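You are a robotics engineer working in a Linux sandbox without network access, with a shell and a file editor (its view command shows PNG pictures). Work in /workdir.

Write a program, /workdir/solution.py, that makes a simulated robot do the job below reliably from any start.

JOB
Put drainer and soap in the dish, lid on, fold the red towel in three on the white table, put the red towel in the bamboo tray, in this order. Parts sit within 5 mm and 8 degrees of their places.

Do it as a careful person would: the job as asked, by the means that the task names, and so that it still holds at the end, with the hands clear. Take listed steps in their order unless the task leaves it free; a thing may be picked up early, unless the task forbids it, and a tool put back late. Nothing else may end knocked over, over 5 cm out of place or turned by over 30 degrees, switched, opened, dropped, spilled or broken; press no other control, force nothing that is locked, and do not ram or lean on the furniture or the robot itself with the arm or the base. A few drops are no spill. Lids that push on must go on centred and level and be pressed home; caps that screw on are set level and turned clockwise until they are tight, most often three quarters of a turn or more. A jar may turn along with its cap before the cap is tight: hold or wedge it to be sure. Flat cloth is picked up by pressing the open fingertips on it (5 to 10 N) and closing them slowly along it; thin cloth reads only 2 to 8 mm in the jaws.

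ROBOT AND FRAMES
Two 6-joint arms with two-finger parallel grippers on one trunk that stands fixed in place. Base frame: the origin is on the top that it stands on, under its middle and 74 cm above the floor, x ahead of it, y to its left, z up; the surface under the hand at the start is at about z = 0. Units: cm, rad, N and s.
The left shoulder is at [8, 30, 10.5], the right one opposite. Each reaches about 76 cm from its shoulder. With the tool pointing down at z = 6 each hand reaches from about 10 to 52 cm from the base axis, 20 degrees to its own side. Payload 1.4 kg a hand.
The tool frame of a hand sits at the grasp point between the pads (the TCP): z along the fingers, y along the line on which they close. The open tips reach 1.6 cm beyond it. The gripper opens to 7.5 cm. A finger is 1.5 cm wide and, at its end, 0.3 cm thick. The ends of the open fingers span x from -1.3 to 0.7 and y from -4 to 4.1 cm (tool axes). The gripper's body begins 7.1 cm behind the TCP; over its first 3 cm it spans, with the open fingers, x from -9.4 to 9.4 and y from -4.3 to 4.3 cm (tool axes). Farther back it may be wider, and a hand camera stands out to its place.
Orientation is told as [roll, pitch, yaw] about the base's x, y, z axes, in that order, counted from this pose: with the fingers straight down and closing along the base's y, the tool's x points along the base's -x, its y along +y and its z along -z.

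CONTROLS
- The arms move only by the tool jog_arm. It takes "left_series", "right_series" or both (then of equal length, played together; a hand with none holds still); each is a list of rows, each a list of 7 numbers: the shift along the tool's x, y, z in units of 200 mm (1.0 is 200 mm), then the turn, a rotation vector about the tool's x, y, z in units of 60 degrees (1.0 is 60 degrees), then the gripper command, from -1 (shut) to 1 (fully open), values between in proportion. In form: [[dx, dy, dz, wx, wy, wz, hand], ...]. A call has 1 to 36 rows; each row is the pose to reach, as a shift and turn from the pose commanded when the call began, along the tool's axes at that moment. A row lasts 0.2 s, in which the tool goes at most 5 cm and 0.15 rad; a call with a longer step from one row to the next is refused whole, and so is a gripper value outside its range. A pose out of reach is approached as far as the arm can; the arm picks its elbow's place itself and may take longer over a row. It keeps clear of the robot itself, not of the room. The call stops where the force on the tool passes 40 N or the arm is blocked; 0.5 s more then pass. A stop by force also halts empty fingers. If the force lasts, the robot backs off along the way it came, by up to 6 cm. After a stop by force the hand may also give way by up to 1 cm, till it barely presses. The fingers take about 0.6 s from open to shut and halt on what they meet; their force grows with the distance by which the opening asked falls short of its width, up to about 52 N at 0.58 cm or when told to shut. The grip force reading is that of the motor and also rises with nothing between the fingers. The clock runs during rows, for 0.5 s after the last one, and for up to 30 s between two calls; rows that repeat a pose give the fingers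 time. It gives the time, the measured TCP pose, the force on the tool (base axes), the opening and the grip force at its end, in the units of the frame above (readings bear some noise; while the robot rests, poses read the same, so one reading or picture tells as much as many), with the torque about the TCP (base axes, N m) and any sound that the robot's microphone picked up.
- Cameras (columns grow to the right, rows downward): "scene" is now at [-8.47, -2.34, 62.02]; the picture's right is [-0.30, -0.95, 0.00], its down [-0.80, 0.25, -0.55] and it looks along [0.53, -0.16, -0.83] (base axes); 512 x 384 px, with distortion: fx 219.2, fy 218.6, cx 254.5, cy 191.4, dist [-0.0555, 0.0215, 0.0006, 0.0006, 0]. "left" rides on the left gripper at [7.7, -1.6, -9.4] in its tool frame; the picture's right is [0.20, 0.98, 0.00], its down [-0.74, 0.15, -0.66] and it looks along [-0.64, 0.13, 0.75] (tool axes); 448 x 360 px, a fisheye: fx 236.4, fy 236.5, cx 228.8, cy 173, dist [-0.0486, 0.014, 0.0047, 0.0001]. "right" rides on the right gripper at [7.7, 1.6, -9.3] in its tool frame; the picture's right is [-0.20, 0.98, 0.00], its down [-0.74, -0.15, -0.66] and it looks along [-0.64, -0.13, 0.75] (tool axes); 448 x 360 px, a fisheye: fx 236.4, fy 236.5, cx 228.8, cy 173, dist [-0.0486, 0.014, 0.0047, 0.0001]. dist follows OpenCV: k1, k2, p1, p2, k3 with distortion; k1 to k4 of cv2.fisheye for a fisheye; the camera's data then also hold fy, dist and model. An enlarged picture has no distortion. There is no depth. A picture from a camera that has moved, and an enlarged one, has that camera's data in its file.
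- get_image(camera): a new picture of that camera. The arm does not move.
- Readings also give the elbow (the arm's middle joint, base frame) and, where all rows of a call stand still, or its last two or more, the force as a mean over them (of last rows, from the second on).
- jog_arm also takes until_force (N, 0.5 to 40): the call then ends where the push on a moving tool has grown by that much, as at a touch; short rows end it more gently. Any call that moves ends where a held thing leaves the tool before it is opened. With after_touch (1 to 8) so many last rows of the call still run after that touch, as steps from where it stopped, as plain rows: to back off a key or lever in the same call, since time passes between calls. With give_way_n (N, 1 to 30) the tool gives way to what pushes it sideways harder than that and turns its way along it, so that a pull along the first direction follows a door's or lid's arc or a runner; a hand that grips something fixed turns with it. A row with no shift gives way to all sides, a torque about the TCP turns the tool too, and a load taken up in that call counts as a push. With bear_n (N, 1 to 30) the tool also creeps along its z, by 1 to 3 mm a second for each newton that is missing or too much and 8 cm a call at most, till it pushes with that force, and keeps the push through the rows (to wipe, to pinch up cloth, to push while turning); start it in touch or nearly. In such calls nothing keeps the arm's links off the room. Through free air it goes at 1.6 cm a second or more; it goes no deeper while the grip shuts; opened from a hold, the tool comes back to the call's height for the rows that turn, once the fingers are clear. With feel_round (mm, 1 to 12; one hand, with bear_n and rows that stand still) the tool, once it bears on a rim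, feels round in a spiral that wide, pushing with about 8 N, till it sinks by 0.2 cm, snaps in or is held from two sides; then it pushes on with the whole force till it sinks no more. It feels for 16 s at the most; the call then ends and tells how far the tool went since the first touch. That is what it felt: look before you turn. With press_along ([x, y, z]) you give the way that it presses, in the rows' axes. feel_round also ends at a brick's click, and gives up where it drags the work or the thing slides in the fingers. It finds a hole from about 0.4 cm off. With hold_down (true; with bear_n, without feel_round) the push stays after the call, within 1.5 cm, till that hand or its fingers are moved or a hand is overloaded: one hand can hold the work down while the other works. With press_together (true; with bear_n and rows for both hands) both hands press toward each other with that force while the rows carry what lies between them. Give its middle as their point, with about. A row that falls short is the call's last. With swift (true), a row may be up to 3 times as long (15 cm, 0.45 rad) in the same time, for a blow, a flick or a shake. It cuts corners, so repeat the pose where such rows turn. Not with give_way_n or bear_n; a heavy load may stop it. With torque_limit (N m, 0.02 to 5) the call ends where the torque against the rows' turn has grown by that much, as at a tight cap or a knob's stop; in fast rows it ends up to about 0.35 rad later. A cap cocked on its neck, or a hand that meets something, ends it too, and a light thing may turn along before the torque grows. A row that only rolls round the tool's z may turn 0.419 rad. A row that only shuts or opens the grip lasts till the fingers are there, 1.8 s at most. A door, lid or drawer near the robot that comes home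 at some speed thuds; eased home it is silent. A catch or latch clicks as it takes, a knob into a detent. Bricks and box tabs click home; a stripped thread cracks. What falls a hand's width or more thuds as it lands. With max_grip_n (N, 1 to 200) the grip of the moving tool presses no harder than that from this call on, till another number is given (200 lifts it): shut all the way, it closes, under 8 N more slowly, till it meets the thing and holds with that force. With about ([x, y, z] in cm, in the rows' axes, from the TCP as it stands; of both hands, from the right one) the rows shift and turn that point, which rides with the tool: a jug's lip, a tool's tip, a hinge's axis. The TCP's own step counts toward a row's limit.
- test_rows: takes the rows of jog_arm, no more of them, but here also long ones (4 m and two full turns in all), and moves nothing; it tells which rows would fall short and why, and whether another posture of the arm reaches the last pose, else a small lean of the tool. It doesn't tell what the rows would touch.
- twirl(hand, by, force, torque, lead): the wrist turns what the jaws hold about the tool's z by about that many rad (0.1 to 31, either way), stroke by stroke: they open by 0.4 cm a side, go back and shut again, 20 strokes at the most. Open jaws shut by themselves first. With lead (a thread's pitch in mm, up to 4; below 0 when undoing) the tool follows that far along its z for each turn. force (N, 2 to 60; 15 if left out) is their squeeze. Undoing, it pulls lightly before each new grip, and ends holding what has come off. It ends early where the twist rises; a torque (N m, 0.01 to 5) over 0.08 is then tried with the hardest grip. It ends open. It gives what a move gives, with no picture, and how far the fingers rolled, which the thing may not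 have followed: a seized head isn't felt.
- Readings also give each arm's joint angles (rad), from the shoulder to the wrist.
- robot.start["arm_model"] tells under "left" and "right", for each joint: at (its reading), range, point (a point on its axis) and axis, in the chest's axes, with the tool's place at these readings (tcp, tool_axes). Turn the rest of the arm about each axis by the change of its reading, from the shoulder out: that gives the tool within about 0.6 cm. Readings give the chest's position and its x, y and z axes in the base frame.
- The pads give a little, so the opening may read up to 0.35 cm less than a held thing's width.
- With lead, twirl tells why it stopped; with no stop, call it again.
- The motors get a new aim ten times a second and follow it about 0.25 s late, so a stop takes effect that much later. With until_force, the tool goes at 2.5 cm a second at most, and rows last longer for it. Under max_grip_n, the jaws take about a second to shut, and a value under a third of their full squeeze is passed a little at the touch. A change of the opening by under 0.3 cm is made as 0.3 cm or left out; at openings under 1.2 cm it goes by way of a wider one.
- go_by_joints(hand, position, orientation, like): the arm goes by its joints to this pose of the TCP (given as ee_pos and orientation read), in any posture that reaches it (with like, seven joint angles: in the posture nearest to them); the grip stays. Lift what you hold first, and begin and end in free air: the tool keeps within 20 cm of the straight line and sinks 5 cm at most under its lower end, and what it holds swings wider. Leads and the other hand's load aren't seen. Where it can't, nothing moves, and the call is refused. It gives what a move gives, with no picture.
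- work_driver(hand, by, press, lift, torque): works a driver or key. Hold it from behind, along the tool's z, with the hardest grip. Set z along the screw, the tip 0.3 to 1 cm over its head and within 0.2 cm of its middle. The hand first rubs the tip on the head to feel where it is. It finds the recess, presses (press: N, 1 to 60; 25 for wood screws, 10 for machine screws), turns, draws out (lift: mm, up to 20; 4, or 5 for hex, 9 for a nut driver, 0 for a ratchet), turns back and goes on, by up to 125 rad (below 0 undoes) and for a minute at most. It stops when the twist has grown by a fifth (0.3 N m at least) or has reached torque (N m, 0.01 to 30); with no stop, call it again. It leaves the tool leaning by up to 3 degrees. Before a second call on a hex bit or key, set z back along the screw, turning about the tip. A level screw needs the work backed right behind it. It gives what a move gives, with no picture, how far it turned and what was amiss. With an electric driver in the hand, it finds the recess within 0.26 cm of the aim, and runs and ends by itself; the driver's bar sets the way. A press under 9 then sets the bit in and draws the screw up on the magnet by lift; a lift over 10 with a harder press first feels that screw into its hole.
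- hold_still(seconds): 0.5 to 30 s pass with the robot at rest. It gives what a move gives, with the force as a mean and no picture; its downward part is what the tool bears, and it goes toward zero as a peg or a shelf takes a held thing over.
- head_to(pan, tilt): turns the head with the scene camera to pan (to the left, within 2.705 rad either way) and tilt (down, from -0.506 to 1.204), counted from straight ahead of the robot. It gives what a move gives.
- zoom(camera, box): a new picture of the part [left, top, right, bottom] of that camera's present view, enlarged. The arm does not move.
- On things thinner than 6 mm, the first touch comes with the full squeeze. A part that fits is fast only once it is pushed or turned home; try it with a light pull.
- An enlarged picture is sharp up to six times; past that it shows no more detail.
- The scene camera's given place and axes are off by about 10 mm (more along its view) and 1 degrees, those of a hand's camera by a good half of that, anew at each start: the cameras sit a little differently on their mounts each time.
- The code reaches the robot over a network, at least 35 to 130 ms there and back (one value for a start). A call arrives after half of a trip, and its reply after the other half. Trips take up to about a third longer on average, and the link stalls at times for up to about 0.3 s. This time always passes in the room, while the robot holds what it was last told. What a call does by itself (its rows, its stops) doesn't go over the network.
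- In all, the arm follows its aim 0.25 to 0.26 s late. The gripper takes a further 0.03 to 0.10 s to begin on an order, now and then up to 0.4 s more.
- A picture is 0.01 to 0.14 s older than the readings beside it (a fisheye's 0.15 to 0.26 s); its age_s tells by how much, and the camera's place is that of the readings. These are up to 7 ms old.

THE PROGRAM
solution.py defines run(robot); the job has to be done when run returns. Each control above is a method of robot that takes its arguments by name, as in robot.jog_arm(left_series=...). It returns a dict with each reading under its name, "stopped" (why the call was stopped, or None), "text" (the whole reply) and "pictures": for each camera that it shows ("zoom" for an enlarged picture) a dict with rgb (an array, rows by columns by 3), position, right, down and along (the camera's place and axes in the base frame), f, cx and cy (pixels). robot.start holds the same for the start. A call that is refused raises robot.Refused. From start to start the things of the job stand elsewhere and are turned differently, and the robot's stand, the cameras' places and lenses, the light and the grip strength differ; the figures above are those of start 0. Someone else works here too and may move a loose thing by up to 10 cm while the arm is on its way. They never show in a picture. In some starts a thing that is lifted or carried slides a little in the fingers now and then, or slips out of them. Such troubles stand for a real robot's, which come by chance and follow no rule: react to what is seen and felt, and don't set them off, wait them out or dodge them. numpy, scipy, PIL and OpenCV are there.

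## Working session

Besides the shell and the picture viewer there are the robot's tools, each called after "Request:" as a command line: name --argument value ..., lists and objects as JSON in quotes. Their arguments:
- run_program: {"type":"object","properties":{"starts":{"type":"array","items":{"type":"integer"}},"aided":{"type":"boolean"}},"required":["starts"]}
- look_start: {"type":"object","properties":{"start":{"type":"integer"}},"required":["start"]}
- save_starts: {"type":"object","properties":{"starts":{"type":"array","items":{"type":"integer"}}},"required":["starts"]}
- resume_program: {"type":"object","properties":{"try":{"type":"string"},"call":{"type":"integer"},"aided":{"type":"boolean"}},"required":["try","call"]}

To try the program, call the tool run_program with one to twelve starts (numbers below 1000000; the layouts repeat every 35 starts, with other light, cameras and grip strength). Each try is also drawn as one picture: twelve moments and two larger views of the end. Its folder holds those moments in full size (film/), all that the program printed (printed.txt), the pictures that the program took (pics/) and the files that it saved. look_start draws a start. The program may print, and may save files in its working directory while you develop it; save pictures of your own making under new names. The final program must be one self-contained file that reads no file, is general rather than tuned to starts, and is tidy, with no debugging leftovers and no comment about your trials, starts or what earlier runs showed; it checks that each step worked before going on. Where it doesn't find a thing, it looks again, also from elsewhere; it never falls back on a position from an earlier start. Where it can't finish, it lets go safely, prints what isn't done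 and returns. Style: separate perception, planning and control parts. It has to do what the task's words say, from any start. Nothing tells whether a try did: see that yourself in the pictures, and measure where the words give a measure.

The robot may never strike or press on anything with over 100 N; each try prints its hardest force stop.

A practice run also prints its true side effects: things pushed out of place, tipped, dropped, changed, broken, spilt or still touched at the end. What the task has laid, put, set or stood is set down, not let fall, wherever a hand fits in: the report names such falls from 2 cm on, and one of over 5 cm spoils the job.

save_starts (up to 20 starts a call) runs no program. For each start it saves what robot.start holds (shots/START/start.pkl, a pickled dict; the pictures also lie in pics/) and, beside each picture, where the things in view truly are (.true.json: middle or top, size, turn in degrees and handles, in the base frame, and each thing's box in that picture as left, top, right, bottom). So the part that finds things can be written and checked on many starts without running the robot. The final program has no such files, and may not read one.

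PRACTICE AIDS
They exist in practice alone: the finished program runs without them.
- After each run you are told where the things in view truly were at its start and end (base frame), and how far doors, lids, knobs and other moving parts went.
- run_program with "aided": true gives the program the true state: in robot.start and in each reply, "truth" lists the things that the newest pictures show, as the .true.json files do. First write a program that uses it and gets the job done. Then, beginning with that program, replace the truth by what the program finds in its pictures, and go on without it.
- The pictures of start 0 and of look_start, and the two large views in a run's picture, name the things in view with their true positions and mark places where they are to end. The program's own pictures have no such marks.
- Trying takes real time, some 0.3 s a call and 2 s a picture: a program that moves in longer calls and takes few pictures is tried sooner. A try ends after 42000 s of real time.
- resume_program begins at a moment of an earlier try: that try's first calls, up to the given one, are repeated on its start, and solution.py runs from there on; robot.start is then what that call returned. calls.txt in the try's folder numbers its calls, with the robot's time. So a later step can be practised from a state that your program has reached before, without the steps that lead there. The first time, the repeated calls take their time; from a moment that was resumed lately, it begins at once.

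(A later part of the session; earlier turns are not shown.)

View /workdir/dev/t.png

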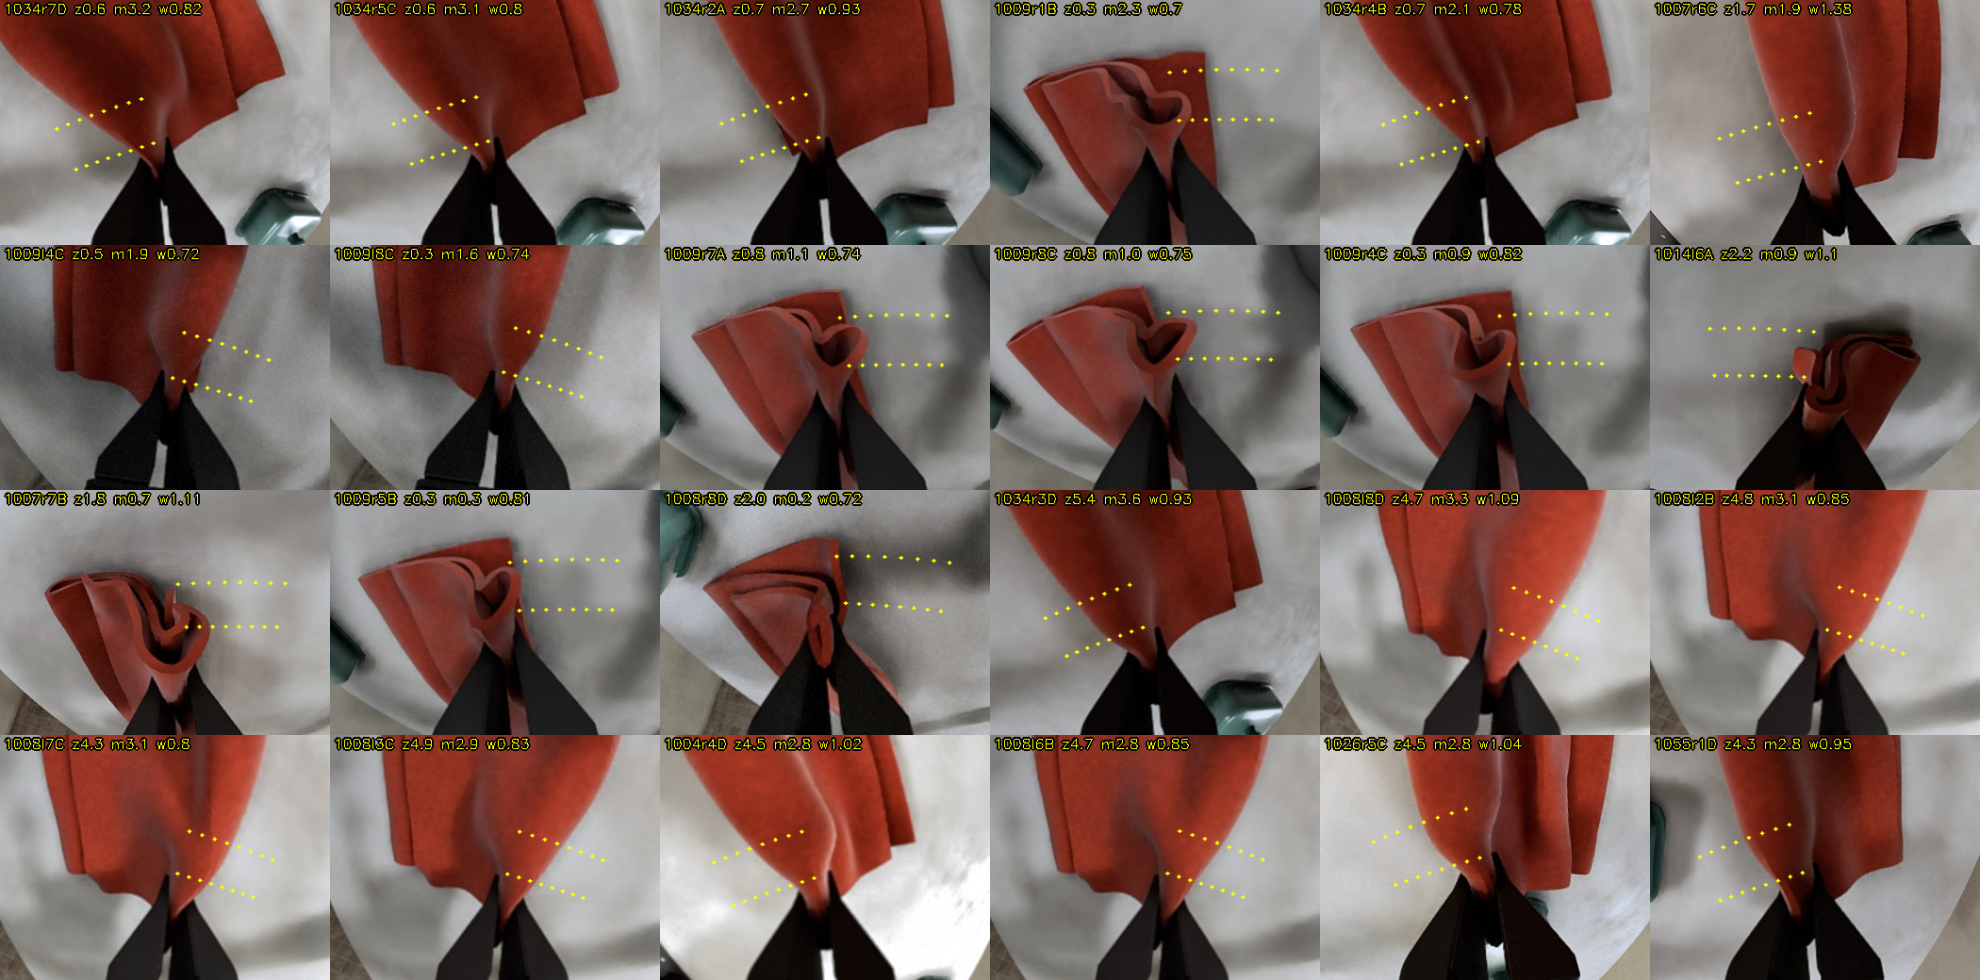

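```bash
cd /workdir/dev && ls src && wc -l src/*.py && cat final.py && cat mk.sh
```

```text
10_head.py
20_geom.py
30_control.py
40_percep.py
42_things.py
44_scene.py
45_towel.py
50_plan.py
52_plan_parts.py
54_plan_towel.py
56_plan_tray.py
60_job.py
62_job_towel.py
70_run.py
    24 src/10_head.py
   280 src/20_geom.py
   164 src/30_control.py
   301 src/40_percep.py
   196 src/42_things.py
   167 src/44_scene.py
   211 src/45_towel.py
   108 src/50_plan.py
   216 src/52_plan_parts.py
   368 src/54_plan_towel.py
   175 src/56_plan_tray.py
   321 src/60_job.py
   281 src/62_job_towel.py
    63 src/70_run.py
  2875 total
import glob,re,subprocess
text=''.join(open(f).read() for f in sorted(glob.glob('/workdir/dev/src/*.py')))
lines=[l for l in text.split('\n') if not re.match(r'\s*(note|keep_fit|keep_towel|keep_hands|keep_scene)\(',l)]
for k,l in enumerate(lines):
    if l.strip()=='except Failed as reason:' and 'reason' not in lines[k+1]: lines[k]=l.replace(' as reason','')
text=re.sub(r'\n{4,}','\n\n\n','\n'.join(lines))
open('/workdir/solution.py','w').write(text); subprocess.run('python3 -m py_compile /workdir/solution.py',shell=True)
print(len(text.split('\n')),'lines;',sum(len(l)>120 for l in text.split('\n')),'over 120')
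#!/bin/bash
cd /workdir; cat dev/src/*.py dev/spy.py $(for x in "$@"; do echo dev/exp/$x.py; done) > solution.py && python3 -m py_compile solution.py
```

```bash
cd /workdir/dev && grep -n "AT_STACK\|class Nip\|def take\|left_lying\|def pinch" src/*.py; cat exp/e19.py
```

```text
src/45_towel.py:199:def left_lying(view, edge):
src/54_plan_towel.py:10:class Nip:
src/54_plan_towel.py:36:AT_STACK = Nip(opening=7.0, beyond=1.3, lean=0.2, slide=2.5, press=5.0, thickness=0.75)
src/54_plan_towel.py:95:def pinch_costs(hand, spots, outward, nip, obstacles):
src/56_plan_tray.py:70:        spots = at_site(stacks, STACK_HALF[0] - AT_STACK.depth, SIDE[hand] * half)
src/56_plan_tray.py:71:        take = pinch_costs(hand, spots, stacks[:, 2], AT_STACK, rigid_things(scene, (TRAY,)))[1]
src/56_plan_tray.py:167:        pinches = best_pair(*(ranked_pinches(hand, spots[hand], 0, AT_STACK, rigid_things(scene, (TRAY,)),
src/60_job.py:194:    def take(self, shape, transfer):
src/62_job_towel.py:177:    def take(self, move):
src/62_job_towel.py:193:                      if tries_left and pinch.nip is AT_STACK and left_lying(self.eyes.look(hand), pinch.corner)]
src/62_job_towel.py:216:            guess = clear_of_ends(view, corner.tip, inward) if pinch.nip is AT_STACK else corner.tip
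def keep_hands(*a): pass
def keep_scene(*a): pass
def keep_fit(*a): pass
VAR = dict(A=AT_STACK, B=replace(AT_STACK, slide=4.0), C=replace(AT_STACK, press=10.0), D=replace(AT_STACK, slide=4.0, lean=0.3, press=8.0))
@guarded
def run(robot):
    global AT_STACK
    n = start_number()
    ZIGZAG[0][1] = (-5.2, 13.9); ZIGZAG[1][:] = [(0.0, 13.1), (4.0, 11.3), (7.0, 8.3), (9.0, 3.1)]
    J = Job(robot); J.place.begin(); J.assemble_dish(); F = Folding(J.place, Sliding(J.place)); A = F.arms
    for k in range(5):
        try:
            towel = F.look()
            if F.folded is not None: break
            F.advance(towel, 0)
        except Failed as e: note('failed', e); F.let_go()
    if not towel.is_stack(1.3): return note('NO STACK')
    middle, along, _, width = towel.box(); across = F.folded + wrap(along + np.pi / 2 - F.folded, np.pi); stack = np.array([*middle, across])
    spots = {h: Corner(at_site(stack, width / 2 - 0.25, SIDE[h] * CARRY_HALF), across + np.pi, juts=False) for h in HANDS}
    for k, name in enumerate(['ABCDABCD', 'BDACBDAC', 'CADBCADB', 'DCBADCBA'][n % 4]):
        AT_STACK = VAR[name]
        pinches = best_pair(*(ranked_pinches(h, spots[h], 0, AT_STACK, rigid_things(F.scene)) for h in HANDS))
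        if not pinches: note('no pinch'); continue
        try:
            for h, p in pinches.items():
                if k == 0 or np.linalg.norm(rotation_vector(A.aim[h][1].T @ p.rot)) > 0.8: F.place.travel(h, inverse(h, *hover_pose(h, p, CLOTH_HOVER)), OPEN)
            A.settle({h: (*hover_pose(h, p, 3.0), p.nip.opening) for h, p in pinches.items()}); F.doubted = True
            pinches = {h: F.aimed(h, p) for h, p in pinches.items()}; spots = {h: p.corner for h, p in pinches.items()}
            note('VAR', name, [[*p.corner.tip, p.outward, np.arccos(-p.rot[2, 2])] for p in pinches.values()]); towel_truth('before')
            F.press(pinches); note('pressed', [tip_of(A.pose(h)) for h in HANDS]); A.set_jaws(HANDS, 0.0); note('shut', [tip_of(A.pose(h)) for h in HANDS])
            slid = {h: replace(p, spot=p.spot - 2.5 * direction(p.outward)) for h, p in pinches.items()}
            A.follow({h: [hover_pose(h, p, z) for z in (2.0, 5.0)] for h, p in slid.items()}, shift=2.5)
            for h in HANDS: A.check_aim(h); F.eyes.look(h)
            note('UP', [A.width(h) for h in HANDS]); towel_truth('up')
            A.go({h: hover_pose(h, p, 2.3) for h, p in slid.items()}); A.set_jaws(HANDS, 7.0)
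            A.go({h: hover_pose(h, p, 5.0) for h, p in slid.items()})
        except Failed as e: note('failed', e); A.set_jaws(HANDS, 7.0); A.go({h: within_reach(h, raised(A.pose(h), 3)) for h in HANDS})
    F.look()
```

```bash
cd /workdir/dev && cat src/62_job_towel.py
```

```text
# ======================================================================================================================
# The job: the towel
# ======================================================================================================================

class Sliding:
    """Slides the tray about by its rim, and back to where it stood."""

    def __init__(self, workplace):
        self.place, self.arms, self.eyes, self.scene = workplace, workplace.arms, workplace.eyes, workplace.scene
        self.home = None

    def slide(self, hand, grip, poses):
        if self.home is None:
            self.home = berth_of(poses[0])
        note('slide', hand, grip[0], np.arccos(-grip[1][2, 2]), berth_of(poses[0]), berth_of(poses[-1]))
        self.place.travel(hand, reaching(hand, raised(compose(poses[0], grip), HOVER + 1), 0.3), OPEN)
        offset = find_rim(self.eyes.look(hand), poses[0], tip_of(grip))
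        position, rot = compose(poses[0], grip)
        for height in (2.2, 0.0):
            self.arms.settle({hand: (position + offset + height * UP, rot, RIM_OPENING)}, shift=0.8)
        self.arms.set_jaws([hand], 0.0, max_grip_n=200)
        try:
            self.pull(hand, offset, poses)
        finally:
            self.arms.go({hand: self.arms.pose(hand)})
            self.arms.set_jaws([hand], RIM_OPENING)
            self.arms.go({hand: within_reach(hand, raised(self.arms.pose(hand), HOVER + 1))}, shift=1.5)

    def pull(self, hand, offset, poses):
        """Takes the tray along these poses, the held side just off the table; the readings are off by `offset`."""
        grip = compose(inverted((poses[0][0] + offset, poses[0][1])), self.arms.pose(hand))
        note('rim', self.arms.width(hand), grip[0])
        if abs(self.arms.width(hand) - RIM_WIDTH) > 0.5:
            raise Failed("the fingers did not close on the tray's rim")
        path = [compose((pose[0] + offset + 0.5 * UP, pose[1]), grip) for pose in poses]
        played = self.arms.track({hand: [within_reach(hand, pose) for pose in path]}, shift=2.0, turn=0.07, ease=True)
        self.scene.poses[TRAY] = poses[-1]
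        if not played:
            raise Failed("the tray has slipped or caught")
        self.arms.insist(hand, within_reach(hand, raised(path[-1], -0.3)))
        note('slid', self.arms.pose(hand)[0] - path[-1][0], rotation_vector(self.arms.pose(hand)[1] @ path[-1][1].T), self.arms.width(hand), self.arms.reading[hand + '_wrist_force'])
        self.arms.settle({hand: raised(path[-1], -0.5)})

    def astray(self):
        """How far the tray is from where it stood; a turn counts as much as it shifts the tray's ends."""
        if self.home is None:
            return 0.0
        change = way_to(self.scene, self.home)
        note('tray off', change[:2], np.degrees(change[2]))
        return max(distance(change, (0, 0)), abs(change[2]) * TRAY.half[0])

    def put_back(self):
        for good_enough in (1.5, 2.0, 2.5, 3.0, 3.5, 3.5, np.inf):
            self.place.survey((TRAY,))
            slide = self.astray() > good_enough and slide_to(self.scene, self.home)
            if not slide:
                break
            with suppress(Failed):
                self.slide(*slide)
        if self.astray() > 4.0:
            raise Failed("the tray does not stand where it stood")


class Folding:
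    """Spreads the towel, folds it in three and lays it in the tray."""

    def __init__(self, workplace, sliding):
        self.place, self.arms, self.eyes, self.scene = workplace, workplace.arms, workplace.eyes, workplace.scene
        self.sliding = sliding
        self.hold, self.yaw = None, 0.0  # how the hands hold the towel, and abreast of which heading
        self.dropped = []  # where they last let go of it
        self.folded = None  # once it is folded: the heading toward its lowest edge
        self.head = None  # where the head's camera saw it from
        self.doubted = False  # whether a hand's camera has just failed to find it

    def run(self):
        """Looks at the towel and does whatever it needs next, until it lies folded in the tray."""
        setbacks = 0
        for _ in range(40):
            try:
                towel = self.look()
                if self.stowed(towel):
                    return
                self.advance(towel, setbacks)
                setbacks = 0
            except Failed as reason:
                note('failed', reason)
                setbacks += 1
                self.let_go()
        raise Failed("the towel does not lie folded in the tray")

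    def stowed(self, towel):
        return self.folded is not None and towel.outside(self.scene.poses[TRAY]) < 0.15 and towel.is_stack(leeway=1.5)

    def advance(self, towel, setbacks):
        """Does the next step. After several setbacks in a row, it turns to other ways than the best one."""
        on_table = towel.outside(self.scene.poses[TRAY]) > 0.9
        if self.folded is not None and towel.is_stack() and on_table and setbacks < 5:
            return self.stow(towel)
        slide = on_table and setbacks < 2 and plan_clearing(self.scene)
        if slide:
            return self.sliding.slide(*slide)
        moves, self.folded = list(itertools.islice(self.options(towel), max(setbacks % 5, 1))), None
        if not moves:
            raise Failed("the towel's corners are out of reach")
        return self.fold(moves[-1]) if moves[-1].stroke is FOLD else self.spread(moves[-1])

    def options(self, towel):
        """Ways to go on, the best first. A towel that has been lifted before is least tangled where it hung lowest."""
        loose = [corner for corner in towel.corners if distance_from(self.dropped, corner.tip) > 12]
        yield from plan_folds(towel, self.scene)
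        yield from plan_spreads(towel.likely_edges(loose), self.scene)
        yield from plan_spreads(towel.straight_sides(self.dropped), self.scene, slack=2.0)
        yield from plan_tugs(loose, self.scene)
        yield from plan_spreads(towel.open_edges(), self.scene)
        yield from plan_tugs(towel.corners, self.scene)

    def look(self):
        self.scene.poses = {shape: self.scene.poses[shape] for shape in (TRAY, LID)}
        self.place.survey((), (TRAY, LID))
        self.scene.poses[DISH] = standing(self.scene.poses[LID][0], yaw_of(self.scene.poses[LID]))
        if len(self.scene.cloth) < 10:
            raise Failed("the towel is nowhere to be seen")
        middle = (self.scene.cloth.min(0) + self.scene.cloth.max(0)) / 2
        view = self.eyes.enlarge("scene", self.eyes.look("scene"), middle + (self.scene.cloth - middle) * 1.35)
        towel, self.head = Towel(view, middle), view.position
        keep_towel(view, towel)
        return towel

    def spread(self, move):
        self.take(move)
        self.stroke(move.site, move.stroke)
        self.release(0.0)

    def lower_edge(self, site, reach):
        marks = at_height(at_site(site, *every((-reach - 5, reach + 5), (-reach - 14, reach + 14)).T), 0.0)
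        return lower_edge(self.eyes.enlarge("scene", self.eyes.look("scene"), marks), site, reach)

    def fold(self, move):
        """Lets the hanging towel's lower edge settle on the table, then lays the rest to and fro over it."""
        self.take(move)
        edge = self.touch_down(move.site)
        self.stroke(edge, FIRST_LAYER, ZIGZAG)
        settled = self.lower_edge(edge, 3.0)
        self.stroke(edge if settled is None else settled, ZIGZAG)
        self.folded = self.yaw + np.pi
        self.release(0.5)

    def touch_down(self, site):
        """Gives the site where the lower edge lands. Tries again if it lies crooked, or badly for the next step."""
        aim = site
        for tries_left in (3, 2, 1, 0):
            self.stroke(aim, TOUCH_DOWN, FIRST_LAYER + ZIGZAG)
            edge = self.lower_edge(aim, 7.0)
            if edge is not None:
                planned, actual = cost_after_fold(self.scene, np.array([site, edge]), 0.5)
                note('touch down', planned, actual)
                if actual < planned + 3 or tries_left < 2:
                    return edge
                aim = aim + 0.6 * (site - edge)
        raise Failed("the towel's lower edge does not lie straight")

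    def stow(self, towel):
        """Lays the folded towel in the tray or, if that is out of reach, fetches it."""
        middle, along, _, width = towel.box()
        across = self.folded + wrap(along + np.pi / 2 - self.folded, np.pi)
        move, slide = plan_stow(np.array([*middle, across, width - 0.5]), self.scene)
        if slide:
            return self.sliding.slide(*slide)
        self.take(move)
        self.hold.half = -distance(*(tip_of(self.arms.pose(hand)) for hand in HANDS)) / 2
        self.stroke(move.site, LAY_IN)
        self.release(0.5, 6.0)

    def take(self, move):
        """Pinches the cloth up with each hand; a hand that comes up empty, or misses a layer, tries again."""
        pinches = dict(move.pinches)
        for hand, pinch in pinches.items():
            note('pinch', hand, pinch.spot, np.arccos(-pinch.rot[2, 2]), pinch.cost)
            self.place.travel(hand, inverse(hand, *hover_pose(hand, pinch, CLOTH_HOVER)), OPEN)
        self.hold, self.yaw = move.hold, move.yaw
        for tries_left in (2, 1, 0):
            self.arms.settle({hand: (*hover_pose(hand, pinch, 3.0 + pinch.nip.rise / 2), pinch.nip.opening)
                              for hand, pinch in pinches.items()})
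            pinches = {hand: self.aimed(hand, pinch) for hand, pinch in pinches.items()}
            self.press(pinches)
            note('pressed', {hand: (tip_of(self.arms.pose(hand)) - at_height(pinch.spot, 0), self.arms.reading[hand + '_wrist_force']) for hand, pinch in pinches.items()})
            keep_hands(self.eyes, pinches, 'pressed')
            self.arms.set_jaws(pinches, 0.0)
            missed = [hand for hand, pinch in pinches.items()
                      if tries_left and pinch.nip is AT_STACK and left_lying(self.eyes.look(hand), pinch.corner)]
            note('missed', missed)
            self.arms.follow({hand: [hover_pose(hand, pinch, height) for height in (1.0, LIFTED)]
                              for hand, pinch in pinches.items()}, shift=2.5)
            for hand in pinches:
                self.arms.check_aim(hand)
            note('lifted', {hand: self.arms.width(hand) for hand in pinches})
            keep_hands(self.eyes, pinches, 'lifted')
            pinches = {hand: pinch for hand, pinch in pinches.items()
                       if hand in missed or self.arms.width(hand) < (pinch.nip if tries_left else AT_EDGE).thickness}
            if not pinches:
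                self.doubted = False
                return
        raise Failed("the fingers get no hold of the towel")

    def aimed(self, hand, pinch):
        """The pinch, moved to where the hand's own camera shows its place on the cloth."""
        view, corner, inward = self.eyes.look(hand), pinch.corner, pinch.outward + np.pi
        if corner.juts:
            tip, _, score = find_corner(view, corner.tip, corner.inward, reach=3.0 + pinch.nip.rise / 3)
            note('flat', hand, tip - corner.tip)
            tip = seen_twice(tip, view.position, corner.tip, self.head, pinch.nip.rise)
        else:
            guess = clear_of_ends(view, corner.tip, inward) if pinch.nip is AT_STACK else corner.tip
            tip, score = find_edge(view, guess, inward)
        note('aimed', hand, tip - corner.tip, score)
        if score < 0.45 and not self.doubted:
            self.doubted = True
            raise Failed("the towel is not where it was seen")
        if score < (0.75 if corner.juts else 0.45):
            return pinch
        return replace(pinch, corner=replace(corner, tip=tip), spot=pinch.spot + tip - corner.tip)

    def press(self, pinches):
        """Sets the open fingers on the cloth; at a stack, the outer one slides under its edge before they press."""
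        paths = {}
        for hand, pinch in pinches.items():
            above = self.arms.overshoot(hand, hover_pose(hand, pinch, pinch.nip.height + 1.2))
            touching = within_reach(hand, raised(above, -1.2))
            force = 4.0 if pinch.nip.slide else pinch.nip.press
            paths[hand] = [above, above, touching, pressing(hand, touching, force)]
        self.arms.follow(paths, shift=1.1, max_grip_n=200)
        goals = {hand: slid_under(hand, pinch, self.arms.pose(hand))
                 for hand, pinch in pinches.items() if pinch.nip.slide}
        if goals:
            self.arms.settle(goals, shift=0.8)
            for hand, goal in goals.items():
                self.arms.coax(hand, goal, -direction(pinches[hand].outward))
            self.arms.go({hand: pressing(hand, self.arms.aim[hand], pinches[hand].nip.press) for hand in goals})

    def stroke(self, site, legs, later=()):
        """Plays the legs of a stroke at a site, in postures from which the later ones can follow."""
        paths = plan_stroke(self.hold, self.arms.aim, self.yaw, site, [*legs, *later], rigid_things(self.scene))
        if paths is None:
            raise Failed("the arms cannot lay the towel there")
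        self.yaw = site[2]
        for leg in paths[:len(legs)]:
            played = self.arms.track(leg, shift=4.0, ease=True)
            keep_scene(self.eyes, site, 'leg')
            if not played or min(map(self.arms.width, leg)) < AT_EDGE.thickness:
                raise Failed("the towel has slipped or caught")

    def release(self, ahead, opening=5.0):
        """Opens the fingers while moving on by this share of the opening, so that none drags the cloth; lifts them."""
        hands, self.hold = list(self.hold.grips), None
        if any(self.arms.opening[hand] == 0 and self.arms.width(hand) > AT_EDGE.thickness for hand in hands):
            self.dropped = [tip_of(self.arms.pose(hand)) for hand in hands]
        ways = {hand: withdrawal(hand, self.arms.aim[hand], self.yaw, ahead * opening, rigid_things(self.scene))
                for hand in hands}
        self.arms.follow({hand: [(*pose, opening) for pose in way] for hand, way in ways.items()})
        keep_hands(self.eyes, hands, 'released')

    def let_go(self):
        """After a mishap: lays down whatever the fingers still hold, as flat as it will go."""
        if self.hold is None:
            return
        if self.hold.half < 0:
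            self.hold, self.yaw = self.hold.turned_round(), wrap(self.yaw + np.pi)
        for rank in RANKS:
            tips = np.array([tip_of(self.arms.pose(hand)) for hand in self.hold.grips])
            if tips[:, 2].max() < 8:
                break
            slack = replace(self.hold, half=0.4 * distance(tips[0], tips[-1]), hanging=LOOSE, landing=LOOSE)
            site = spread_sites(self.scene)[rank]
            for leg in plan_stroke(slack, self.arms.aim, self.yaw, site, SPREAD, rigid_things(self.scene)) or ():
                self.yaw = site[2]
                if not self.arms.follow(leg, shift=4.0, ease=True):
                    break
        self.release(0.0)
```

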